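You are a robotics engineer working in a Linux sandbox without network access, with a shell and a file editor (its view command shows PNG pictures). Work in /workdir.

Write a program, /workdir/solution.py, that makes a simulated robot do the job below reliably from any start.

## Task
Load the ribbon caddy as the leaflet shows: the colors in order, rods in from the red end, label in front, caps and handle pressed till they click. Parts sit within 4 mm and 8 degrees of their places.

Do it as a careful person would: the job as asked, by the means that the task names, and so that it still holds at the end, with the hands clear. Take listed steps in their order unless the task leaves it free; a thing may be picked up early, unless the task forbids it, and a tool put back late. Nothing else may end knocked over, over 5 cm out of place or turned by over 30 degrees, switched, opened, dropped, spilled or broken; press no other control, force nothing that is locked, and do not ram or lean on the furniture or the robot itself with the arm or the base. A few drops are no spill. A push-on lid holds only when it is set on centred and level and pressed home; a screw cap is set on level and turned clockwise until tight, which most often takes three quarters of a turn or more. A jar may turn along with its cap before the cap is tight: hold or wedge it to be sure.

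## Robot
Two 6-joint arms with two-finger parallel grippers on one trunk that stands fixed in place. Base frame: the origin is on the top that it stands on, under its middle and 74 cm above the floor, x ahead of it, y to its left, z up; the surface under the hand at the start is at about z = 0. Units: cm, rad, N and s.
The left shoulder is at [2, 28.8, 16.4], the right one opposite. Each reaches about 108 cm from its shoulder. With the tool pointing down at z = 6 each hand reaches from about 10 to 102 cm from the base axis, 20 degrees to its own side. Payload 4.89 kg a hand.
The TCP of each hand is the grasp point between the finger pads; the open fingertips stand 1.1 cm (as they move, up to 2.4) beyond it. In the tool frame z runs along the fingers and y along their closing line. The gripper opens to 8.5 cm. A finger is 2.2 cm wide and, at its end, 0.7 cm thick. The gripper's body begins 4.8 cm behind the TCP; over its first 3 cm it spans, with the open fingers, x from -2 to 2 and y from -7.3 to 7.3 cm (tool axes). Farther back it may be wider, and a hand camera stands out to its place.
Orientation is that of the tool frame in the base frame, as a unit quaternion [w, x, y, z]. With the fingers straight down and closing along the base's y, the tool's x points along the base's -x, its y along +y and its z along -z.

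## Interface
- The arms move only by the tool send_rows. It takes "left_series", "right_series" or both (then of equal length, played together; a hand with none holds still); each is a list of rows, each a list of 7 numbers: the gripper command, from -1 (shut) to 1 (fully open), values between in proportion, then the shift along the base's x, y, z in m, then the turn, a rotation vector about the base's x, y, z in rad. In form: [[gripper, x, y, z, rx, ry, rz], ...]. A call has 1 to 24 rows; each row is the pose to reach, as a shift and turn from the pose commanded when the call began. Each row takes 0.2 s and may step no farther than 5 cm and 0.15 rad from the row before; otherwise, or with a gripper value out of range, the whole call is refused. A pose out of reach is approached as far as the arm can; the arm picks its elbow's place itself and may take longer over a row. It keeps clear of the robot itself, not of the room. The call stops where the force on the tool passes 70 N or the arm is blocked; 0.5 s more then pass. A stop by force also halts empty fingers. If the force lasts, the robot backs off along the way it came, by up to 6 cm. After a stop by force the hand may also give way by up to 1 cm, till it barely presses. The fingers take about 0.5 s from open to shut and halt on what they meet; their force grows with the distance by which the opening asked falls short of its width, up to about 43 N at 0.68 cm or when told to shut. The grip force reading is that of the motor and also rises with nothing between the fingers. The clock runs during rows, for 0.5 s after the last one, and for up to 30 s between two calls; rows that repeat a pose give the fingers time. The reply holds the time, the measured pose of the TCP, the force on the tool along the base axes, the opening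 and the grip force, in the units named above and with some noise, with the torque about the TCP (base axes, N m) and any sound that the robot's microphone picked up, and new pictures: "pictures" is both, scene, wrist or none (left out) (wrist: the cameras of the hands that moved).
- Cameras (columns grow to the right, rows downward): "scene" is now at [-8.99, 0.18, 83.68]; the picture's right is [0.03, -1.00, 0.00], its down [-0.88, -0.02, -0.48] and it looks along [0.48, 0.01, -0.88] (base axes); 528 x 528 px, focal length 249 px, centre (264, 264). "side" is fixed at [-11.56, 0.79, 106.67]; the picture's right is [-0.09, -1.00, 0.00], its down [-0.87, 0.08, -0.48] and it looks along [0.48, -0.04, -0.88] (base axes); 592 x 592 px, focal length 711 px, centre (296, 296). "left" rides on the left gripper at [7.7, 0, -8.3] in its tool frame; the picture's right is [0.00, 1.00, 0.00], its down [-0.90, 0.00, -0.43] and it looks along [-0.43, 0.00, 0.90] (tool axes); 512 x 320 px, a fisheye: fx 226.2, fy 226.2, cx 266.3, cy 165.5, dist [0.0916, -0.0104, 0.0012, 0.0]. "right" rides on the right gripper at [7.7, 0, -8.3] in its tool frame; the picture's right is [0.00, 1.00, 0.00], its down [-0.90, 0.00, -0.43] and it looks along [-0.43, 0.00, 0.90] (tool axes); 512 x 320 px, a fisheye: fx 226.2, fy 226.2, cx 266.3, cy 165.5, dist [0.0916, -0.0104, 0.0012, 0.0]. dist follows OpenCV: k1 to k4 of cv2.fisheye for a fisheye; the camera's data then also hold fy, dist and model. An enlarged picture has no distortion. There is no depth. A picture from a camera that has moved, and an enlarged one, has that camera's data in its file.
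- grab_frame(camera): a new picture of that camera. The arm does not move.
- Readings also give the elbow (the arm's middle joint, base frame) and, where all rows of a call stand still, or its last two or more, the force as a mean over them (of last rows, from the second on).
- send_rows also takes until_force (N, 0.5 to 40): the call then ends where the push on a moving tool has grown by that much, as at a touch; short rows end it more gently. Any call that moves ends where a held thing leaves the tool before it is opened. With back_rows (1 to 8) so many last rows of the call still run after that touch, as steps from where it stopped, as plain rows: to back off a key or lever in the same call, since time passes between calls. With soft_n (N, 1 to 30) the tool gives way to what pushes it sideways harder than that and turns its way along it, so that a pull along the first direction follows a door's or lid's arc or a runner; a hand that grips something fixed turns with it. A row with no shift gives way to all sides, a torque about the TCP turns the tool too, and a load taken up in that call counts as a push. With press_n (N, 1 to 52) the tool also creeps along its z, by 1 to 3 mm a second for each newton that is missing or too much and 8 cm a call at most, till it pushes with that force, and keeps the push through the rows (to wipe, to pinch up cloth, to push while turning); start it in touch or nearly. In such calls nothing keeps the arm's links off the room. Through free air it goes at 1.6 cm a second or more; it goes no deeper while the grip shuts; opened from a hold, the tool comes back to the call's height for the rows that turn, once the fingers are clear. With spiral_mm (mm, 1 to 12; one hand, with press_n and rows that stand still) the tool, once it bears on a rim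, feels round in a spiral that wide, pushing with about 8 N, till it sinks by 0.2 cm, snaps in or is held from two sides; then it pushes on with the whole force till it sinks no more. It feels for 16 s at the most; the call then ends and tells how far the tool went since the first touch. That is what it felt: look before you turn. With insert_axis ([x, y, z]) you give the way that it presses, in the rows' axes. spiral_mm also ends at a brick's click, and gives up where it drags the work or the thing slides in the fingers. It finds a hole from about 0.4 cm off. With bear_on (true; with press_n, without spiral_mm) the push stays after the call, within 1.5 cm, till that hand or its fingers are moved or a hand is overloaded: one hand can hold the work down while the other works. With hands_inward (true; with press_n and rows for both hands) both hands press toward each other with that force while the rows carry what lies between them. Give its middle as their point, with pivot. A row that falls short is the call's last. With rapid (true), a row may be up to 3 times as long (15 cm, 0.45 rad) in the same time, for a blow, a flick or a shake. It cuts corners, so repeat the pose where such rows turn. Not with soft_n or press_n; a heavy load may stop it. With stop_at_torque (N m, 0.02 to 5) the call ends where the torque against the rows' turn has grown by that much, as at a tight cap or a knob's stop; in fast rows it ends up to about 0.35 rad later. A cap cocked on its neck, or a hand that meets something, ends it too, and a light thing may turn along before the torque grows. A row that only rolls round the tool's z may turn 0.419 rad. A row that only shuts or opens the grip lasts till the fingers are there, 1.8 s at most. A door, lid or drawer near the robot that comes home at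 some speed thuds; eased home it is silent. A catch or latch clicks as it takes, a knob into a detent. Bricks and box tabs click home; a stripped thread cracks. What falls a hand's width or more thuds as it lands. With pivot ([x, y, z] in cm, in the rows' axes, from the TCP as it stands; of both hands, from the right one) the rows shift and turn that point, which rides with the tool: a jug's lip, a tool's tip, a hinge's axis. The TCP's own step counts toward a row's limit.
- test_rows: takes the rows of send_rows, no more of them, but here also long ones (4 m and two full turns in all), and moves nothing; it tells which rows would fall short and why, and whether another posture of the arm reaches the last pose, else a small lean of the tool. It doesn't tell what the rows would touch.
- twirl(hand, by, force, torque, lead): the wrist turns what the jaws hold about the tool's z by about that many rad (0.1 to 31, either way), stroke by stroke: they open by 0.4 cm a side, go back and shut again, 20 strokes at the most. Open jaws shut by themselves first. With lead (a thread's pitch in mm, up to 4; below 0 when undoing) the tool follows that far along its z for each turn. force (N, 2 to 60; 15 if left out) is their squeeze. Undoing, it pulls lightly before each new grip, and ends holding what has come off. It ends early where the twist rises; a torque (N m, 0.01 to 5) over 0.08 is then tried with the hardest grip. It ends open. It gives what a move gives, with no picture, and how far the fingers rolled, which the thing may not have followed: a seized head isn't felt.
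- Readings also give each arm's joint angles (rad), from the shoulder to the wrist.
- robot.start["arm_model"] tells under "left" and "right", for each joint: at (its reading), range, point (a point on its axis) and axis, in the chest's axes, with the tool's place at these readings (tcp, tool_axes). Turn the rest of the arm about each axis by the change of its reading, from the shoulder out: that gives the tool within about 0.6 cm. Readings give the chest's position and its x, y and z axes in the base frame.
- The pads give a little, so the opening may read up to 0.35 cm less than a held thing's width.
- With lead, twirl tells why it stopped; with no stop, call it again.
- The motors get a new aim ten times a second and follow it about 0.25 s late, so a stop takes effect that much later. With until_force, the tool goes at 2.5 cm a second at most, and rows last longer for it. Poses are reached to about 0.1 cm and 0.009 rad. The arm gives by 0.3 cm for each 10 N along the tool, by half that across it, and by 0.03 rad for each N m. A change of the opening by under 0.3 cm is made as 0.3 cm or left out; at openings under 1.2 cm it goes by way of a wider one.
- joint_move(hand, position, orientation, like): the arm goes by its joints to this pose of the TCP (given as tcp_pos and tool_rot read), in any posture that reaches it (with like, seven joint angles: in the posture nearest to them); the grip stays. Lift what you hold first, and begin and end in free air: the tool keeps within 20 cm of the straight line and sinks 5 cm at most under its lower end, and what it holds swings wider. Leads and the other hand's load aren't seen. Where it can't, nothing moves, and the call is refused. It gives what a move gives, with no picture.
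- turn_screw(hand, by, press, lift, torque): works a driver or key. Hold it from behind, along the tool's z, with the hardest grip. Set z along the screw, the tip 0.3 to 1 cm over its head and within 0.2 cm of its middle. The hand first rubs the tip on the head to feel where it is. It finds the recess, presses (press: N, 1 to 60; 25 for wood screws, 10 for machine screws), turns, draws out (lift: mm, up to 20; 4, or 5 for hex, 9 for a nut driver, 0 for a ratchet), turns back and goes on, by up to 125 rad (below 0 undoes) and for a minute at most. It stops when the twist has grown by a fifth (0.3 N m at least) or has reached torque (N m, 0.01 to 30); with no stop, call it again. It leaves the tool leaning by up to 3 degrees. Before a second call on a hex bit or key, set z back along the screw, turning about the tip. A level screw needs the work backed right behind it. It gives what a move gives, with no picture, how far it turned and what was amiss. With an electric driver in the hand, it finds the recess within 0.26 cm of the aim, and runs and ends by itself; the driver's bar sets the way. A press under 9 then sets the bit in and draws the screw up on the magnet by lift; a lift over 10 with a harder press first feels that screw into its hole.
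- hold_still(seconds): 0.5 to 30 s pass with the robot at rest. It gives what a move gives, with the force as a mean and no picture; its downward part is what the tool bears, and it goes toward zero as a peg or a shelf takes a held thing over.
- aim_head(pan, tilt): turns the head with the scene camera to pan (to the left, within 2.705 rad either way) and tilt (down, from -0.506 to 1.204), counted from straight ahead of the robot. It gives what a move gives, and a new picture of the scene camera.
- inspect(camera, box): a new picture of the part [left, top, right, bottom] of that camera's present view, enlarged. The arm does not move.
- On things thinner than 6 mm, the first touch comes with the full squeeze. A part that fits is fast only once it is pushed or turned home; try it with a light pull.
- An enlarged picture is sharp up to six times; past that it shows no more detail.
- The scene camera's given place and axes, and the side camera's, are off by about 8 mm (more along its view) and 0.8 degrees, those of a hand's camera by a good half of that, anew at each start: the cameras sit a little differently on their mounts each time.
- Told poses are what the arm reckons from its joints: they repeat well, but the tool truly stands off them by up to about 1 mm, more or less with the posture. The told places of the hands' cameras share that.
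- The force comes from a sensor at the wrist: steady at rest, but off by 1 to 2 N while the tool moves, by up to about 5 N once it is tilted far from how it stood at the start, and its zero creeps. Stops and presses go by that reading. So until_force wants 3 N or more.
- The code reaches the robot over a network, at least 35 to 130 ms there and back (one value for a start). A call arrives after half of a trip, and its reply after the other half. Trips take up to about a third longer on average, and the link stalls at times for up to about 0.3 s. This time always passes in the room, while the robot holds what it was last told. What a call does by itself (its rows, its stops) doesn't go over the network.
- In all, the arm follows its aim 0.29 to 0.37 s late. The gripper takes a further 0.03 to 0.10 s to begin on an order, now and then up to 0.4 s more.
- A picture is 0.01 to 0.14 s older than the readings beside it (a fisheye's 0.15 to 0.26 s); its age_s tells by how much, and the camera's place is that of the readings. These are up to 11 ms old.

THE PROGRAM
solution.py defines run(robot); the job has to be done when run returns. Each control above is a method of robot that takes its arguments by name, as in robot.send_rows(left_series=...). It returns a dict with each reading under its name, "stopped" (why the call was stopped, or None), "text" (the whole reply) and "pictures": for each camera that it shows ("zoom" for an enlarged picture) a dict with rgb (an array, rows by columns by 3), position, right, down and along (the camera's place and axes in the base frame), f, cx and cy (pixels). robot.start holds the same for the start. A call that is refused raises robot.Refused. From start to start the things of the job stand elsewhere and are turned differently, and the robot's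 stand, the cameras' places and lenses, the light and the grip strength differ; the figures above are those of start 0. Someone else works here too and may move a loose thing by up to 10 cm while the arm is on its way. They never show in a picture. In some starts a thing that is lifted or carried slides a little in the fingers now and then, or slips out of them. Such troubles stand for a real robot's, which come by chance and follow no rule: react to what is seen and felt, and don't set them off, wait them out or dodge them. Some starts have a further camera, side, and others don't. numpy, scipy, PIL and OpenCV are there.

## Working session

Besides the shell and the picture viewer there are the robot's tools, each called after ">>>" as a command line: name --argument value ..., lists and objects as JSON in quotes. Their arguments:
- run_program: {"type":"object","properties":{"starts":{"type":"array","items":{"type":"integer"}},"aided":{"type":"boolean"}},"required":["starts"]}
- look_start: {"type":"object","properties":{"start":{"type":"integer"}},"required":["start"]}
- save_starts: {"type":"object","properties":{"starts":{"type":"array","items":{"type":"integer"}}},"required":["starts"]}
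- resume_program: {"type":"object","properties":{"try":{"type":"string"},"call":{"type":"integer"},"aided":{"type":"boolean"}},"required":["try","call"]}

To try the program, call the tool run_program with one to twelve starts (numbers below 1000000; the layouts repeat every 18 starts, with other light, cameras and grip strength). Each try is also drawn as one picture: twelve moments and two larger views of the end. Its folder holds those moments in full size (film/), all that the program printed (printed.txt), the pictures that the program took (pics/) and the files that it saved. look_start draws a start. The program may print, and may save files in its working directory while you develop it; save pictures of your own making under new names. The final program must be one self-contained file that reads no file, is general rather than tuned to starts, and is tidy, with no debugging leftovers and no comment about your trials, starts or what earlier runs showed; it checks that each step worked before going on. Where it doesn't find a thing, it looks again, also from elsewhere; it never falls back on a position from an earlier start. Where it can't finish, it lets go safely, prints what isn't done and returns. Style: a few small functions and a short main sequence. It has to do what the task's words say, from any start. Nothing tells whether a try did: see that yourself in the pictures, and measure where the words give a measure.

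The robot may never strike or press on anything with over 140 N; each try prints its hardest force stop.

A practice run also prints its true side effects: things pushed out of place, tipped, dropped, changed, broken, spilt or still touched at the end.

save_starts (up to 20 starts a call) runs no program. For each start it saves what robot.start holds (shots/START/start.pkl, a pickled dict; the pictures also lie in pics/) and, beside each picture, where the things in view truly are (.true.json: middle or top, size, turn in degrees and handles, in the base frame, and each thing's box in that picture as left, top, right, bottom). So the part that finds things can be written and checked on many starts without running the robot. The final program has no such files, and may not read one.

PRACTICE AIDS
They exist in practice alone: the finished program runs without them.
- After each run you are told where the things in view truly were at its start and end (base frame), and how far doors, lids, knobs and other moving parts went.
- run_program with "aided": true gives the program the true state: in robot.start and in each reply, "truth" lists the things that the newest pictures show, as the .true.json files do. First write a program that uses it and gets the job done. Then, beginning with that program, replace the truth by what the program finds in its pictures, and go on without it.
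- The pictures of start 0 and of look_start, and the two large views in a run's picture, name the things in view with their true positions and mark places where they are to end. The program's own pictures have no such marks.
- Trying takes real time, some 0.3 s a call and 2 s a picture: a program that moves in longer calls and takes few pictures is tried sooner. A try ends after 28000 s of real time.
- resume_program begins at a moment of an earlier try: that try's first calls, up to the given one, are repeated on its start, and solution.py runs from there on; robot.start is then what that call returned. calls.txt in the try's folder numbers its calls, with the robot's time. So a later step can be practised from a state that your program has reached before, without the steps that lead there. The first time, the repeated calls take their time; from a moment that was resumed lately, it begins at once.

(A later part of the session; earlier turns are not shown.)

View /workdir/tmp/m.png

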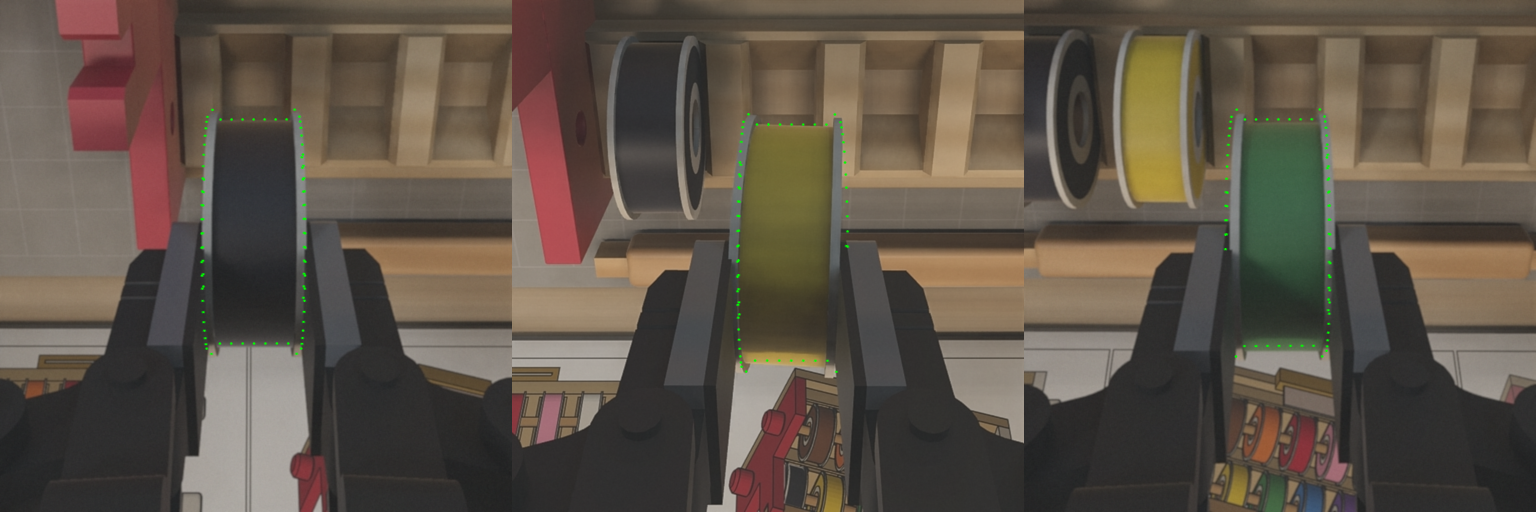

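```bash
cd /workdir && wc -l src/*.py dev/*.py && cat build.sh && cat src/a_geometry.py src/b_parts.py
```

```text
  192 src/a_geometry.py
   79 src/b_parts.py
  156 src/c_vision.py
  186 src/d_hand.py
   77 src/e_parts.py
  138 src/f_bench.py
  121 src/g_taking.py
   70 src/h_reels.py
   45 dev/base0.py
   25 dev/fake.py
   38 dev/fitcaddy.py
   39 dev/fitlib.py
   16 dev/gather.py
   44 dev/hooks.py
   37 dev/kin.py
   19 dev/load.py
   15 dev/ortho.py
   15 dev/reels.py
    9 dev/viz.py
 1321 total
#!/bin/bash
cd /workdir; cat src/*.py > solution.py
if [ -n "$1" ]; then cat dev/hooks.py "$@" >> solution.py; fi
python3 -c "import ast;ast.parse(open('solution.py').read())"
"""Loads the ribbon caddy: reels, rods, caps, handle and label, in the leaflet's order.

Lengths are in cm and poses are 4 x 4 matrices. The caddy's frame has its origin on the table
under the caddy's middle, x toward its back, y toward its white end and z up.
"""
import contextlib
import itertools
import math
from collections import namedtuple

import cv2
import numpy as np
from numpy.linalg import inv, norm
from scipy.optimize import least_squares
from scipy.spatial.transform import Rotation

X, Y, Z = np.eye(3)
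SAME = np.eye(4)


class Trouble(Exception):
    """A step did not go as it should."""


class NoWay(Trouble):
    """A pose can't be reached through free air."""


# ---------------------------------------------------------------- poses

def unit(vector):
    return np.asarray(vector, float) / norm(vector, axis=-1, keepdims=True)


def frame(axes, origin=(0, 0, 0)):
    pose = np.eye(4)
    pose[:3, :3], pose[:3, 3] = axes, origin
    return pose


def shift(vector):
    return frame(np.eye(3), vector)


def turn(axis, degrees):
    return frame(Rotation.from_rotvec(unit(axis) * math.radians(degrees)).as_matrix())


def twist(motion):
    """The pose for a shift and a rotation vector, six numbers in all."""
    return frame(cv2.Rodrigues(np.array(motion[3:], float))[0], motion[:3])


def rotvec(pose):
    return Rotation.from_matrix(pose[:3, :3]).as_rotvec()


def apply(pose, points):
    return np.asarray(points, float) @ pose[:3, :3].T + pose[:3, 3]


def placed(pose, origin):
    """The same axes at another origin."""
    return frame(pose[:3, :3], origin)


def raised(pose, height):
    return placed(pose, [*pose[:2, 3], max(height, pose[2, 3])])


def apart(a, b):
    return norm(a[:3, 3] - b[:3, 3])


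def pointing(z, x, origin=(0, 0, 0)):
    """The pose with this z axis and its x axis as near to x as can be."""
    y = unit(np.cross(z, x))
    return frame(np.column_stack([np.cross(y, unit(z)), y, unit(z)]), origin)


def angle(a, b):
    return math.degrees(math.acos(np.clip(unit(a) @ unit(b), -1, 1)))


# ---------------------------------------------------------------- shapes

Solid = namedtuple("Solid", "pose half round")


def box(x, y, z):
    spans = np.array([x, y, z], float)
    return Solid(shift(spans.mean(1)), np.ptp(spans, axis=1) / 2, False)


def cylinder(radius, z0, z1):
    return Solid(shift([0, 0, (z0 + z1) / 2]), np.array([radius, radius, abs(z1 - z0) / 2]), True)


def moved(solids, pose):
    return [solid._replace(pose=pose @ solid.pose) for solid in solids]


def skin(solids):
    """Points all over these solids' bounding boxes."""
    clouds = []
    for pose, half, _ in solids:
        marks = [np.linspace(-1, 1, int(min(2.5 + 2 * size, 8))) for size in half]
        grid = np.stack(np.meshgrid(*marks), -1).reshape(-1, 3)
        clouds.append(apply(pose, grid[np.abs(grid).max(1) == 1] * half))
    return np.vstack(clouds)


def clearance(solids, points):
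    """Each point's distance from the nearest solid, negative inside one."""
    nearest = np.full(points.shape[:-1], 99.0)
    for pose, half, is_round in solids:
        local = np.abs((points - pose[:3, 3]) @ pose[:3, :3])
        if is_round:
            local[..., 0], local[..., 1] = np.hypot(local[..., 0], local[..., 1]), 0
        excess = local - half
        nearest = np.minimum(nearest, norm(np.maximum(excess, 0), axis=-1) + np.minimum(excess.max(-1), 0))
    return nearest


def hidden(solids, points, eye):
    """Which points a solid hides from the eye."""
    result = np.zeros(len(points), bool)
    for pose, half, is_round in solids:
        start = (points - pose[:3, 3]) @ pose[:3, :3]
        ray = (eye - points) @ pose[:3, :3] + 1e-9
        ends = np.stack([(side * (half - 0.02) - start) / ray for side in (-1, 1)])
        enter, leave = np.maximum(ends.min(0).max(1), 0), np.minimum(ends.max(0).min(1), 1)
        if is_round:
            nearest = -(start * ray)[:, :2].sum(1) / (ray * ray)[:, :2].sum(1)
            closest = start + np.clip(nearest, enter, leave)[:, None] * ray
            leave[norm(closest[:, :2], axis=1) > half[0] - 0.02] = -1
        result |= enter < leave
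    return result


def ring(radius, z):
    turns = np.linspace(0, 2 * np.pi, 97)
    return np.column_stack([radius * np.cos(turns), radius * np.sin(turns), np.full(97, z)])


def prism(profile, y0, y1):
    """The edges of an (x, z) profile drawn out along y."""
    faces = [np.array([(x, y, z) for x, z in [*profile, profile[0]]]) for y in (y0, y1)]
    return faces + [np.array(pair) for pair in zip(faces[0][1:], faces[1][1:])]


def box_edges(x, y, z):
    return prism([(x[0], z[0]), (x[1], z[0]), (x[1], z[1]), (x[0], z[1])], *y)


def along(paths, pitch):
    """Evenly spread points on these paths, and the paths' directions there."""
    points, tangents = [], []
    for path in paths:
        steps = np.diff(path, axis=0)
        marks = np.r_[0, np.cumsum(norm(steps, axis=1))]
        count = math.ceil(marks[-1] / pitch)
        stations = (np.arange(count) + 0.5) * marks[-1] / count
        points.append(np.column_stack([np.interp(stations, marks, column) for column in path.T]))
        tangents.append(unit(steps)[np.searchsorted(marks, stations) - 1])
    return np.vstack(points), np.vstack(tangents)


class Shape:
    """A thing's solids and the edges that show in a picture of it. Round solids lie on its z axis."""

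    def __init__(self, solids, edges, pitch):
        self.solids, self.pitch = solids, pitch
        self.points, self.tangents = along(edges, pitch)
        self.middle = (self.points.min(0) + self.points.max(0)) / 2

    def outline(self, eye):
        """The points and directions of the edges and flanks that are seen from the eye."""
        flanks = []
        for pose, half, is_round in self.solids:
            if is_round and norm(eye[:2]) > 1.2 * half[0]:
                for side in (-1, 1):
                    bearing = math.atan2(eye[1], eye[0]) + side * math.acos(half[0] / norm(eye[:2]))
                    x, y = half[0] * math.cos(bearing), half[0] * math.sin(bearing)
                    flanks.append(apply(pose, [(x, y, -half[2]), (x, y, half[2])]))
        points, tangents = self.points, self.tangents
        if flanks:
            points, tangents = (np.vstack(pair) for pair in zip((points, tangents), along(flanks, self.pitch)))
        seen = ~hidden(self.solids, points, eye)
        return points[seen], tangents[seen]


# ---------------------------------------------------------------- the kit

MAT_TOP = 0.8
WALL_IN, WALL_OUT, WALL_TOP = 8.85, 9.85, 6.2
POST_TOP, NOTCH_FLOOR = 11.4, 10.0
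ROW_X, ROD_Z, POCKET_PITCH = 3.8, 4.62, 3.3
SLOT_X, SLOT_TOP = -7.8, 2.4
HEAD_HALF, ROD_TIP = 0.8, 21.6
ALONG_ROW = turn(X, -90)

# The leaflet's rows, each from the red end to the white one.
BACK_ROW = ("black", "yellow", "green", "blue", "purple")
FRONT_ROW = ("brown", "orange", "red", "pink", "white")


def caddy_shape():
    half = [(7.2, 1.8), (7.2, WALL_TOP), (1.6, WALL_TOP), (1.6, POST_TOP), (0.58, POST_TOP),
            (0.43, POST_TOP - 0.15), (0.43, NOTCH_FLOOR)]
    profile = half + [(-x, z) for x, z in reversed(half)]
    holder = ((-8.4, -7.2), (-3.4, 3.4), (MAT_TOP, SLOT_TOP))
    solids = [box((-7.2, 7.2), (-WALL_OUT, WALL_OUT), (MAT_TOP, 1.8)), box(*holder)]
    edges = box_edges(*holder)
    edges += [np.array([(SLOT_X + x, y, SLOT_TOP) for y in (-2.85, 2.85)]) for x in (-0.15, 0.15)]
    for side in (-1, 1):
        wall = (side * WALL_IN, side * WALL_OUT)
        solids += [box((-7.2, 7.2), wall, (1.7, WALL_TOP)), box((-1.6, 1.6), wall, (6, NOTCH_FLOOR)),
                   box((0.43, 1.6), wall, (9.8, POST_TOP)), box((-1.6, -0.43), wall, (9.8, POST_TOP)),
                   box((side * 1.6, side * 6), (-8.7, 8.7), (1.7, 3.1))]
        edges += prism(profile, *wall)
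        edges += [apply(shift([x, y, ROD_Z]) @ ALONG_ROW, ring(0.47, 0)) for x in (-ROW_X, ROW_X) for y in wall]
    return Shape(solids, edges, 0.4)


def handle_shape():
    bar, tenons = ((-0.8, 0.8), (-8.75, 8.75), (-0.7, 0.7)), ((-0.4, 0.4), (-9.85, 9.85), (-0.4, 0.4))
    return Shape([box(*bar), box(*tenons)], box_edges(*bar) + box_edges(*tenons), 0.2)


CADDY = caddy_shape()
HANDLE = handle_shape()
LABEL = Shape([box((-0.1, 0.1), (-2.8, 2.8), (-1.7, 1.7))], box_edges((-0.1, 0.1), (-2.8, 2.8), (-1.7, 1.7)), 0.15)
REEL = Shape([cylinder(2.5, 0.8, 0.9), cylinder(2.5, -0.9, -0.8), cylinder(2.3, -0.8, 0.8)],
             [ring(radius, z) for radius in (0.8, 1.25, 2.25, 2.5) for z in (-0.9, 0.9)], 0.25)
ROD = Shape([cylinder(1.0, -0.5, HEAD_HALF), cylinder(0.4, HEAD_HALF, ROD_TIP - 0.3)],
            [ring(0.72, -HEAD_HALF), ring(1.0, -0.5), ring(1.0, HEAD_HALF), ring(0.25, ROD_TIP)], 0.15)
CAP = Shape([cylinder(1.0, -0.8, 0.55)], [ring(1.0, -0.8), ring(0.97, 0.62)], 0.1)
LEAFLET = Shape([box((0.1, 12), (-21, 21), (0, 30))], prism([(0, 0), (0, 30)], -21, 21), 1.0)
WALLS = [box((35, 60), (-150, 150), (0, 150)), box((-100, 60), (65.5, 90), (0, 150))]
MAST = box((-12, 6), (-4, 4), (0, 100))


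def fingertip(opening):
    """How far the fingertips stand beyond the TCP."""
    return 1.06 + 5.715 * (math.sqrt(1 - ((opening / 2 - 0.53) / 5.715) ** 2) - 0.759)


def gripper(opening):
    """The hand in the tool frame: pads, fingers, knuckles, body, wrist and camera."""
    tip, pad = fingertip(opening), opening / 2
    spans = [((-2, 2), (-5.6 - pad * 0.4, 5.6 + pad * 0.4), (-7.8, -4.8)), ((-3.6, 3.6), (-3.9, 3.9), (-17, -7.8)),
             ((-6, 6), (-6, 6), (-31, -17)), ((6, 10.5), (-2, 2), (-12, -7.6))]
    for side in (-1, 1):
        spans += [((-width, width), (side * pad, side * (pad + thickness)), z)
                  for width, thickness, z in ((1.1, 0.7, (tip - 3.75, tip)), (1.1, 1.2, (tip - 4.6, tip - 1.3)),
                                              (1.75, 3.2, (-4.8, tip - 4.5)))]
    return [box(*span) for span in spans]


def pinch(site, lean, width, depth):
    """The tool's pose for gripping at a site whose z is the way in, y the closing line and x the camera's side.

    The hand leans toward its camera by lean degrees, and its pads reach depth beyond the site's origin.
    """
    sine, cosine = math.sin(math.radians(lean)), math.cos(math.radians(lean))
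    x = (1.1 - depth * abs(sine)) * np.clip(lean / 45, -1, 1)
    z = fingertip(width) + (1.1 * abs(sine) - depth - x * sine) / cosine
    return site @ turn(Y, -lean) @ shift([-x, 0, -z])
```

```bash
cd /workdir && cat src/c_vision.py src/d_hand.py
```

```text
# ---------------------------------------------------------------- seeing

Fit = namedtuple("Fit", "pose quality")


class View:
    """An undistorted picture, the pose of its camera and the solids known to stand in the way."""

    def __init__(self, rgb, pose, focal, centre, blockers=()):
        self.rgb, self.pose, self.focal, self.centre = rgb, pose, focal, np.array(centre)
        self.blockers = [solid for solid in blockers if clearance([solid], pose[:3, 3]) > 2]
        self.size = np.array(rgb.shape[1::-1])
        self.smooth = cv2.GaussianBlur(np.sqrt(rgb.astype(np.float32) * 255), (0, 0), 0.9)

    def project(self, local):
        """The pixels of points that are given in the camera's frame."""
        return local[..., :2] / np.maximum(local[..., 2:], 0.1) * self.focal + self.centre

    def pixels(self, points):
        return self.project(apply(inv(self.pose), points))

    def ground(self, pixels, height):
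        """Where the rays through these pixels meet a level plane."""
        rays = np.insert((pixels - self.centre) / self.focal, 2, 1, axis=-1) @ self.pose[:3, :3].T
        return self.pose[:3, 3] + rays * (height - self.pose[2, 3]) / rays[..., 2:]

    def shows(self, points, margin=3):
        pixels = self.pixels(points)
        inside = ((pixels > margin) & (pixels < self.size - margin)).all(1)
        return inside & ~hidden(self.blockers, points, self.pose[:3, 3])

    def colour(self, points):
        """The median colour at these points; not a number where too few of them show."""
        pixels = np.round(self.pixels(points[self.shows(points)])).astype(int)
        if len(pixels) < 0.25 * len(points):
            return np.full(3, np.nan)
        return np.median(self.rgb[pixels[:, 1], pixels[:, 0]], axis=0) + 4.0

    def facing(self, plane, half, scale):
        """The picture as a camera would take it that faces this plane squarely, in pixels of scale cm."""
        eye = apply(inv(plane), self.pose[:3, 3])
        count = int(2 * half / scale)
        pose = plane @ frame(np.diag([1, -1, -1]), eye)
        centre = count / 2 + np.array([eye[0], -eye[1]]) / scale
        steps = (np.arange(count) - count / 2) * scale
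        grid = np.stack([*np.meshgrid(steps, -steps), np.zeros((count, count))], -1)
        source = self.pixels(apply(plane, grid)).astype(np.float32)
        shrink = self.focal * scale / norm(eye)
        rgb = cv2.GaussianBlur(self.rgb, (0, 0), 0.4 * shrink) if shrink > 1.2 else self.rgb
        rgb = cv2.remap(rgb, source[..., 0], source[..., 1], cv2.INTER_LINEAR, borderMode=cv2.BORDER_REPLICATE)
        view = View(rgb, pose, eye[2] / scale, centre)
        view.valid = ((source > 0) & (source < self.size - 1)).all(-1)
        return view

    def trace(self, shape, relative):
        """The visible outline of a shape at this pose in the camera's frame: points, pixels and normals."""
        points, tangents = shape.outline(inv(relative)[:3, 3])
        pixels = self.project(apply(relative, points))
        heading = self.project(apply(relative, points + 0.01 * tangents)) - pixels
        keep = ((pixels > 3) & (pixels < self.size - 3)).all(1)
        keep &= norm(heading, axis=1) > 0.003 * self.focal / norm(relative[:3, 3])
        keep &= ~hidden(self.blockers, apply(self.pose @ relative, points), self.pose[:3, 3])
        return points[keep], pixels[keep], unit(heading[keep])[:, ::-1] * (1, -1)

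    def edges_near(self, pixels, normals, reach):
        """How far along each normal the likeliest edge lies, and whether there is one."""
        offsets = np.arange(-reach - 1, reach + 1.01, 0.5)
        profile = 0
        for aside in (-2, 0, 2):
            spots = (pixels + aside * normals[:, ::-1] * (1, -1))[:, None] + normals[:, None] * offsets[:, None]
            spots = spots.astype(np.float32)
            profile += cv2.remap(self.smooth, spots[..., 0], spots[..., 1], cv2.INTER_LINEAR,
                                 borderMode=cv2.BORDER_REPLICATE) / 3
        slope = norm(profile[:, 2:] - profile[:, :-2], axis=2)
        before, here, after, offsets = slope[:, :-2], slope[:, 1:-1], slope[:, 2:], offsets[2:-2]
        peaks = np.where((here > before) & (here >= after) & (here > 2.5), here, 0)
        choice = np.arange(len(pixels)), (np.minimum(peaks, 25) * np.exp(-(offsets / reach) ** 2)).argmax(1)
        bend = np.minimum(before - 2 * here + after, -1e-6)
        return offsets[choice[1]] + np.clip(0.25 * ((before - after) / bend)[choice], -0.5, 0.5), peaks[choice] > 0

    def edge_field(self):
        """Each pixel's edge direction as a doubled angle, of a length that saturates with the contrast."""
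        dx, dy = (cv2.Sobel(self.smooth, cv2.CV_32F, *order, scale=1 / 8) for order in ((1, 0), (0, 1)))
        field = np.stack([(dx * dx - dy * dy).sum(2), (2 * dx * dy).sum(2)], -1)
        return field / ((dx * dx + dy * dy).sum(2, keepdims=True) + 12) * self.valid[..., None]


def scan(shape, view, poses, radius, scale, count=1, plane=None):
    """The best matches for a shape that lies like one of these poses, shifted in a plane by up to radius."""
    plane = shift(poses[0][:3, 3]) if plane is None else plane
    flat = view.facing(plane, radius + 1.2 * norm(shape.points, axis=1).max(), scale)
    field = flat.edge_field()
    reach = int(radius / scale)
    scores = np.full((len(poses), 2 * reach + 1, 2 * reach + 1), -1, np.float32)
    for score, pose in zip(scores, poses):
        _, pixels, normals = flat.trace(shape, inv(flat.pose) @ pose)
        if len(pixels) < 12:
            continue
        spots = np.round(pixels).astype(int)
        low, size = spots.min(0), np.ptp(spots, axis=0) + 1
        stencil = np.zeros((size[1], size[0], 2), np.float32)
        doubled = np.column_stack([normals[:, 0] ** 2 - normals[:, 1] ** 2, 2 * normals.prod(1)])
        np.add.at(stencil, tuple((spots - low).T[::-1]), doubled / (len(spots) + 20))
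        padded = np.pad(field, ((reach, reach), (reach, reach), (0, 0)))
        window = padded[low[1]:low[1] + size[1] + 2 * reach, low[0]:low[0] + size[0] + 2 * reach]
        score[:] = cv2.matchTemplate(window, stencil, cv2.TM_CCORR)
    peaks, found = scores.max(0), []
    for _ in range(count):
        row, column = np.unravel_index(peaks.argmax(), peaks.shape)
        offset = plane[:3, :3] @ [(column - reach) * scale, (reach - row) * scale, 0]
        found.append(Fit(shift(offset) @ poses[scores[:, row, column].argmax()], float(peaks[row, column])))
        cv2.circle(peaks, (int(column), int(row)), int(1.5 / scale), -1, -1)
    return found


def refine(shape, views, relative, spread, reaches):
    """Adjusts the numbers x until the shape, at relative(x, view) from each camera, lies on the pictures' edges.

    Gives x and the share of the outline that found an edge.
    """
    x, spread = np.zeros(len(spread)), np.array(spread, float)
    for reach in reaches:
        matches, wanted = [], 20
        for view in views:
            points, pixels, normals = view.trace(shape, relative(x * spread, view))
            if len(points):
                offsets, found = view.edges_near(pixels, normals, reach)
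                matches.append((view, points[found], (pixels + offsets[:, None] * normals)[found], normals[found]))
                wanted += len(points)

        def misses(x):
            return np.concatenate([[]] + [
                ((view.project(apply(relative(x * spread, view), points)) - targets) * normals).sum(1)
                for view, points, targets, normals in matches])

        def cost(x):
            miss = misses(x) / (0.35 * reach)
            return np.r_[0.7 * np.sign(miss) * np.sqrt(np.log1p(miss ** 2)), x]

        x = least_squares(cost, x, max_nfev=12).x
    return x * spread, np.exp(-(misses(x) / 1.2) ** 2).sum() / wanted


def fit(shape, views, guess, spread, reaches=(6, 4, 3, 2), axes=None):
    """The pose near guess that suits the pictures. Spread tells how free it is along and about the axes."""
    pivot = placed(guess if axes is None else axes, guess[:3, 3])
    rest = inv(pivot) @ guess
    to_camera = {view: inv(view.pose) @ pivot for view in views}
    x, quality = refine(shape, views, lambda x, view: to_camera[view] @ twist(x) @ rest, spread, reaches)
    return Fit(pivot @ twist(x) @ rest, quality)


def best(fits):
    return max(fits, key=lambda one: one.quality)


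# ---------------------------------------------------------------- the robot

DOWN = frame(np.diag([-1, 1, -1]))
FULL_OPENING, WRIST, JOINT_RADIUS = 8.52, 24.2, 8.5


def attitude(yaw, lean):
    """The tool's axes, turned from straight down by yaw and leaning toward the camera's side."""
    return turn(Z, yaw) @ DOWN @ turn(Y, -lean)


def camera_pose(picture):
    return pointing(picture["along"], picture["right"], picture["position"])


def between(start, end, share):
    """A pose on the way from start to end; the turn never winds the wrist the long way round."""
    first, last = rotvec(start @ DOWN), rotvec(end @ DOWN)
    origin = start[:3, 3] + share * (end[:3, 3] - start[:3, 3])
    return placed(twist([0, 0, 0, *(first + share * (last - first))]) @ DOWN, origin)


def steps(route, stride):
    """The poses along a route, at most stride cm and 0.14 rad apart."""
    poses = []
    for start, end in itertools.pairwise(route):
        turning = norm(rotvec(end @ DOWN) - rotvec(start @ DOWN))
        count = max(1, math.ceil(max(apart(start, end) / stride, turning / 0.14)))
        poses += [between(start, end, (index + 1) / count) for index in range(count)]
    return poses


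class Arm:
    """An arm's chain of joints."""

    def __init__(self, model, chest):
        self.at, self.limits = np.array(model["at"]), np.transpose(model["range"])
        self.points, self.axes = apply(chest, model["point"]), np.array(model["axis"]) @ chest[:3, :3].T
        self.tool = chest @ frame(np.transpose(model["tool_axes"]), model["tcp"])

    def stance(self, angles):
        """The tool's pose and the joints' points and axes at these angles."""
        pose, points, axes = SAME, [], []
        for point, axis, change in zip(self.points, self.axes, angles - self.at):
            points.append(apply(pose, point))
            axes.append(pose[:3, :3] @ axis)
            pose = pose @ twist([*point, *(axis * change)]) @ shift(-point)
        return pose @ self.tool, np.array(points), np.array(axes)

    def sweep(self, angles, poses):
        """Where the elbow and the wrist pass as the tool follows these poses; None if it can't."""
        passed = []
        for pose in poses:
            if norm((apply(pose, -WRIST * Z) - self.points[0])[:2]) < 20:
                return None
            for _ in range(6):
                tool, points, axes = self.stance(angles)
                miss = np.r_[(pose - tool)[:3, 3] / 30, rotvec(pose @ inv(tool))]
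                if norm(miss) < 0.01:
                    break
                rates = np.hstack([np.cross(axes, tool[:3, 3] - points) / 30, axes]).T
                angles = np.clip(angles + np.linalg.lstsq(rates, miss, rcond=0.02)[0], *(0.98 * self.limits))
            else:
                return None
            passed += [*points[3:6], points[3] + axes[3] * (axes[3] @ (points[1] - points[3]))]
        return np.array(passed)


class Camera:
    """One of the robot's cameras, with the correction that its told pose needs."""

    def __init__(self, bench, name):
        self.bench, self.name, self.correction = bench, name, SAME
        self.first = bench.robot.start["pictures"][name]

    def told_pose(self):
        return camera_pose(self.first)

    def look(self, point, span, blockers=()):
        """An enlarged view that takes in span cm around a point."""
        local, lens = apply(inv(self.told_pose() @ self.correction), point), self.first
        off_axis, aside = math.radians(angle(local, Z)), unit(local[:2] + 1e-9)
        radius = off_axis * (1 + lens["dist"][0] * off_axis ** 2) if "dist" in lens else math.tan(off_axis)
        size = np.array(lens["rgb"].shape[1::-1])
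        half = int(np.clip(lens["f"] * math.atan(span / 2 / norm(local)), size[0] / 12, size[1] / 2))
        x, y = np.clip([lens["cx"], lens["cy"]] + lens["f"] * radius * aside, half, size - half).astype(int).tolist()
        reply = self.bench.call("inspect", camera=self.name, box=[x - half, y - half, x + half, y + half])
        picture = reply["pictures"]["zoom"]
        blockers = [solid for hand in self.bench.hands for solid in hand.solids()] + list(blockers)
        return View(picture["rgb"], camera_pose(picture) @ self.correction, picture["f"],
                    (picture["cx"] - 0.5, picture["cy"] - 0.5), blockers)


class Hand(Camera):
    """An arm with its gripper and camera. Side is 1 for the left one and -1 for the right one."""

    def __init__(self, bench, name, side):
        super().__init__(bench, name)
        self.side, self.width, self.caddy = side, FULL_OPENING, None
        self.load, self.grip, self.held_width = None, SAME, 0
        chest = frame(np.transpose(bench.readings["chest axes"]), bench.readings["chest position"])
        self.arm = Arm(bench.readings["arm_model"][name], chest)
        self.mount = inv(self.pose) @ camera_pose(self.first)

    def reading(self, name):
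        return self.bench.readings[f"{self.name}_{name}"]

    @property
    def pose(self):
        return frame(Rotation.from_quat(np.roll(self.reading("tool_rot"), -1)).as_matrix(), self.reading("tcp_pos"))

    def told_pose(self):
        return self.pose @ self.mount

    def solids(self):
        return moved(gripper(self.reading("opening")), self.pose)

    def bulk(self, width):
        """Points all over the hand and what it holds, in the tool's frame."""
        return skin(gripper(width) + (moved(self.load.kind.shape.solids, self.grip) if self.load else []))

    def series(self, poses):
        here, turned, rows = self.pose, np.zeros(3), []
        for pose in poses:
            short = rotvec(pose @ inv(here))
            turned = short if norm(short - turned) < np.pi else short - 2 * np.pi * unit(short)
            rows.append([2 * self.width / FULL_OPENING - 1, *((pose - here)[:3, 3] / 100).tolist(), *turned.tolist()])
        return {f"{self.name}_series": rows}

    def reaches(self, route, solids):
        """Whether the arm can follow a route and keep its joints off these solids and the robot."""
        joints = self.arm.sweep(np.array(self.reading("joint angles")), steps([self.pose, *route], 4))
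        if joints is None or clearance(solids, joints).min() < JOINT_RADIUS:
            return False
        poses = [between(start, end, share) for start, end in itertools.pairwise([self.pose, *route])
                 for share in (0.33, 0.67, 1)]
        return "fall short" not in self.bench.call("test_rows", **self.series(poses))["text"]

    def move(self, *route, stride=3.5, **options):
        """Follows the route. With until_force it tells whether it ended at a touch."""
        poses = steps([self.pose, *route], stride) + [route[-1]]
        for index in range(0, len(poses), 21):
            reply = self.bench.call("send_rows", **self.series(poses[index:index + 21]), **options)
            if reply["stopped"] and "as much as was asked" in reply["stopped"]:
                return True
            if reply["stopped"]:
                raise Trouble(f"the {self.name} hand was stopped: {reply['stopped']}")
        if "press_n" not in options and apart(self.pose, route[-1]) > 1:
            raise Trouble(f"the {self.name} hand fell short")
        return False

    def fingers(self, width):
        self.width = width
        self.bench.call("send_rows", **self.series([self.pose]))
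        return self.reading("opening")

    def back_off(self, distance):
        self.move(self.pose @ shift(-distance * Z))

    def lift(self, distance):
        self.move(shift(distance * Z) @ self.pose)

    def push(self, goal, force=4):
        """Moves toward a goal until it meets this force; gives the distance that is left."""
        way = unit((goal - self.pose)[:3, 3])
        self.move(goal, stride=0.5, until_force=force)
        return (goal - self.pose)[:3, 3] @ way

    def grasp(self, part, pose, width):
        """Shuts on a part that is this wide and lies at this pose."""
        before = self.width
        if not width - 0.45 < self.fingers(0) < width + 0.4:
            self.fingers(before)
            raise Trouble(f"the {self.name} hand missed the {part.name}")
        self.load, self.grip, self.held_width, part.pose = part, inv(self.pose) @ pose, width, None

    def release(self, opening):
        self.load.pose, self.load = self.pose @ self.grip, None
        self.fingers(opening)

    def viewpoint(self, point, axes, distance):
        """The tool's pose with these axes from which the camera sees a point clear of the fingers."""
        sight = self.mount[:3, 3] + distance * unit(Z - 0.23 * X)
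        return placed(axes, point - axes[:3, :3] @ sight)
```

```bash
cd /workdir && cat src/e_parts.py src/f_bench.py
```

```text
# ---------------------------------------------------------------- telling the parts apart

Kind = namedtuple("Kind", "shape rests top span spread identify stands")

# Each ribbon's colour as a share of the white of its reel's hub.
RIBBONS = {"black": (0.38, 0.39, 0.43), "yellow": (1.0, 0.92, 0.44), "green": (0.49, 0.75, 0.55),
           "blue": (0.47, 0.69, 1.0), "purple": (0.65, 0.52, 0.88), "brown": (0.62, 0.5, 0.45),
           "orange": (1.02, 0.67, 0.46), "red": (0.89, 0.4, 0.49), "pink": (1.05, 0.78, 0.92),
           "white": (1.05, 1.07, 1.12)}


def is_pale(colour):
    return colour[2] / colour[0] > 0.72


def is_wood(colour):
    return colour[1] / colour[0] > 0.65 and colour[2] / colour[0] < 0.7


def name_reel(view, pose):
    face = math.copysign(0.9, apply(inv(pose), view.pose[:3, 3])[2])
    band, hub, bore = (view.colour(apply(pose, ring(radius, face))) for radius in (1.75, 1.03, 0.4))
    misses = {colour: norm(np.log(band / hub / shares)) for colour, shares in RIBBONS.items()}
    colour = min(misses, key=misses.get)
    return misses[colour] < 0.25 and is_pale(hub) and bore[2] < 0.8 * hub[2] and f"{colour} reel"


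def name_cap(view, pose):
    top, around = view.colour(apply(pose, ring(0.4, 0.6))), view.colour(apply(placed(SAME, pose[:3, 3]), ring(1.8, 0)))
    return is_pale(top) and top[2] > 1.25 * around[2] and "cap"


def name_rod(view, pose):
    head, shaft = view.colour(apply(pose, ring(0.3, 0))), view.colour(apply(pose, np.linspace(2 * Z, 20 * Z)))
    return head[1] < 0.6 * head[0] and is_wood(shaft) and "rod"


def name_handle(view, pose):
    return all(is_wood(view.colour(apply(pose, np.linspace(0 * Y, end * Y)))) for end in (-9, 9)) and "handle"


def name_label(view, pose):
    return is_pale(view.colour(apply(pose, np.linspace([0, -2.5, 1], [0, 2.5, 1])))) and "label"


def spun(pose, period, pitch):
    return [turn(Z, degrees) @ pose for degrees in np.arange(0, period, pitch)]


REELS = Kind(REEL, [shift(1.7 * Z), *spun(shift(1.5 * Z) @ turn(X, 14), 360, 45)], 2.5, 14,
             [0.5, 0.5, 0.4, 0.15, 0.15, 0.001], name_reel, [])
CAPS = Kind(CAP, [shift(1.6 * Z)], 2.2, 10, [0.5, 0.5, 0.05, 0.01, 0.01, 0.001], name_cap, [])
RODS = Kind(ROD, spun(shift(2.4 * Z) @ ALONG_ROW @ shift(-10 * Z), 360, 3), 2.4, 30,
            [0.5, 0.1, 0.5, 0.01, 0.03, 0.001], name_rod, [box((-0.9, 0.9), (-0.3, 1.6), (4, 17))])
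HANDLES = Kind(HANDLE, spun(shift(1.5 * Z), 180, 3), 2.2, 28, [0.5, 0.5, 0.4, 0.01, 0.01, 0.03], name_handle, [])
LABELS = Kind(LABEL, spun(shift(2.8 * Z), 180, 6), 3.5, 14, [0.5, 0.5, 0.1, 0.01, 0.05, 0.05], name_label,
              [box((-0.9, 0.9), (-3.4, 3.4), (-2, -0.8))])


class Part:
    """A part of the kit. Its pose is None while it is held or lost; place is where to look for it first."""

    def __init__(self, name, kind):
        self.name, self.kind, self.pose, self.place, self.seated = name, kind, None, None, False


def sightings(view, kind, centre, radius, count):
    """The names and poses of the parts of a kind that lie within radius of a point, the clearest first."""
    origin = shift([*centre[:2], 0])
    roughs = scan(kind.shape, view, [origin @ rest for rest in kind.rests], radius, 0.1, count,
                  origin @ shift(kind.top * Z))
    fits = [fit(kind.shape, [view], rough.pose, kind.spread) for rough in roughs if rough.quality > 0.35]
    fits.sort(key=lambda one: -one.quality)
    named = [(kind.identify(view, one.pose), one.pose) for one in fits if one.quality > 0.45]
    return [(name, pose) for name, pose in named if name]


# ---------------------------------------------------------------- the workplace

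class Bench:
    """The robot and what it knows of the things before it."""

    def __init__(self, robot):
        self.robot, self.readings = robot, dict(robot.start)
        self.left, self.right = self.hands = Hand(self, "left", 1), Hand(self, "right", -1)
        self.head = Camera(self, "scene")
        self.caddy, self.fixtures = None, []
        self.reels = [Part(f"{colour} reel", REELS) for colour in BACK_ROW + FRONT_ROW]
        self.rods, self.caps = [Part("rod", RODS) for _ in range(2)], [Part("cap", CAPS) for _ in range(2)]
        self.handle, self.label = Part("handle", HANDLES), Part("label", LABELS)
        self.parts = [*self.reels, *self.rods, *self.caps, self.handle, self.label]

    def call(self, control, **arguments):
        reply = getattr(self.robot, control)(**arguments)
        self.readings.update(reply)
        return reply

    def other(self, hand):
        return self.left if hand is self.right else self.right

    def holder(self, part):
        return next((hand for hand in self.hands if hand.load is part), None)

    def obstacles(self, hand, ignore=None):
        solids = [MAST, *self.other(hand).solids(), *moved(CADDY.solids + self.fixtures, self.caddy)]
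        for part in self.parts:
            if part.pose is not None and part is not ignore:
                solids += moved(part.kind.shape.solids + ([] if part.seated else part.kind.stands), part.pose)
        return solids

    def room(self, hand, poses, width=None, ignore=None):
        """The least gap between the hand, at any of these poses, and the things around it."""
        bulk, solids = hand.bulk(width or max(hand.width, hand.reading("opening"))), self.obstacles(hand, ignore)
        return min(min(clearance(solids, apply(pose, bulk)).min(), apply(pose, bulk)[:, 2].min() + 1) for pose in poses)

    def route(self, hand, goal, *onward):
        """The lowest way through free air to a goal from which the onward poses are in reach, or None."""
        wanted = min(1.5, self.room(hand, [hand.pose, goal]) - 0.1)
        middle = placed(between(hand.pose, goal, 0.5), [36, 24 * hand.side, 0])
        for stops in ([hand.pose, goal], [hand.pose, middle, goal]):
            for height in (7, 12, 17, 23, 30):
                route = [raised(stop, height) for stop in stops] + [goal]
                if self.room(hand, steps([hand.pose, *route], 2.5)) > wanted:
                    if hand.reaches([*route, *onward], self.obstacles(hand)):
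                        return route
                    break
        return None

    def travel(self, hand, *goals):
        """Takes the hand to the first of these goals that is free and in reach."""
        for goal in goals:
            route = self.room(hand, [goal]) > 0.1 and self.route(hand, goal)
            if route:
                hand.move(*route)
                return goal
        raise NoWay(f"the {hand.name} hand finds no free way")

    def park(self, hand):
        self.travel(hand, *(self.caddy @ placed(DOWN, [x, y * hand.side, 24]) for x, y in ((8, 35), (12, 30))))

    def regard(self, hand, point, distance, span):
        """Moves a hand's camera over a point and takes a view of it."""
        poses = [hand.viewpoint(point, attitude(-yaw * hand.side, lean), distance)
                 for yaw in (0, 45, -45, 90, -90) for lean in (0, -20, 20)]
        self.travel(hand, *(pose for pose in poses if self.room(hand, [pose]) > 2))
        return hand.look(point, span, moved(CADDY.solids + self.fixtures, self.caddy))


def upright(pose):
    return pointing(Z, pose[:3, 0], [*pose[:2, 3], 0])


def sight_caddy(view, guess, radius):
    """The caddy's pose as one view shows it."""
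    turns = range(-30, 31, 3) if radius > 10 else (-2, 0, 2)
    poses = [guess @ shift(z * Z) @ turn(Z, degrees) for degrees in turns for z in (-1.2, -0.6, 0, 0.6, 1.2)]
    rough = scan(CADDY, view, poses, radius, 0.2, plane=guess @ shift(5 * Z))[0].pose
    return best(fit(CADDY, [view], rough @ shift(nudge), [1, 1, 1, 0.02, 0.02, 0.02], (10, 6, 4, 3, 2))
                for nudge in (0 * X, 0.6 * X, -0.6 * X, 0.7 * Z, -0.7 * Z))


def find_caddy(bench):
    """Finds the caddy roughly with the head's camera, and the leaflet and the wall behind it."""
    for middle, span in (([33, 0, 3], 70), ([33, 20, 3], 70), ([33, -20, 3], 70)):
        seen = sight_caddy(bench.head.look(middle, span), shift([*middle[:2], 0]), 25)
        if seen.quality > 0.5:
            break
    else:
        raise Trouble("the caddy is not in sight")
    guess = seen.pose @ shift(14.7 * X) @ turn(Y, 30)
    view = bench.head.look(apply(guess, 12 * Z), 75)
    rough = scan(LEAFLET, view, [guess], 15, 0.25, plane=guess @ shift(15 * Z) @ turn(Y, -90))[0].pose
    leaflet = fit(LEAFLET, [view], rough, [1, 1, 0.5, 0.01, 0.02, 0.03], (10, 6, 4, 3)).pose
    bench.caddy = upright(seen.pose)
    bench.fixtures = WALLS + moved(LEAFLET.solids, inv(seen.pose) @ leaflet)


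def solve_mount(views, caddy):
    """The correction to a camera's pose and the caddy's pose that suit these views of it."""
    traces = []
    for view in views:
        seen = sight_caddy(view, caddy, 6)
        if seen.quality > 0.62:
            caddy = upright(seen.pose)
            traces.append((view, *view.trace(CADDY, inv(view.pose) @ seen.pose)[:2]))
    spread = np.array([0.5, 0.5, 0.5, 0.01, 0.01, 0.01, 3, 3, 0.05, 0.001, 0.001, 0.1])

    def relative(x, view):
        return inv(view.pose @ twist(x[:6])) @ caddy @ twist(x[6:])

    def cost(x):
        misses = [view.project(apply(relative(x * spread, view), points)) - pixels for view, points, pixels in traces]
        return np.concatenate([x, *(0.15 * miss.ravel() for miss in misses)])

    rough = least_squares(cost, np.zeros(12)).x * spread
    fine, quality = refine(CADDY, views, lambda x, view: relative(rough + x, view), 0.3 * spread, (4, 3, 2))
    return twist((rough + fine)[:6]), Fit(caddy @ twist((rough + fine)[6:]), quality)


def calibrate(bench, hand):
    """Views the caddy from several sides; finds the hand camera's correction and the caddy's pose."""
    middle, views = apply(bench.caddy, 4 * Z), []
    for distance in (30, 27, 33):
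        for yaw, lean, aside in ((0, -10, 10), (0, -10, -10), (0, 10, 0), (90, 25, 0), (-90, 0, 0)):
            with contextlib.suppress(NoWay):
                axes = attitude(-yaw * hand.side, lean)
                bench.travel(hand, hand.viewpoint(middle + aside * hand.side * Y, axes, distance))
                views.append(hand.look(middle, 30))
        correction, seen = solve_mount(views, bench.caddy)
        if seen.quality > 0.55:
            hand.correction, hand.caddy, bench.caddy = correction, seen.pose, seen.pose
            return
    raise Trouble(f"the {hand.name} camera does not see the caddy well")
```

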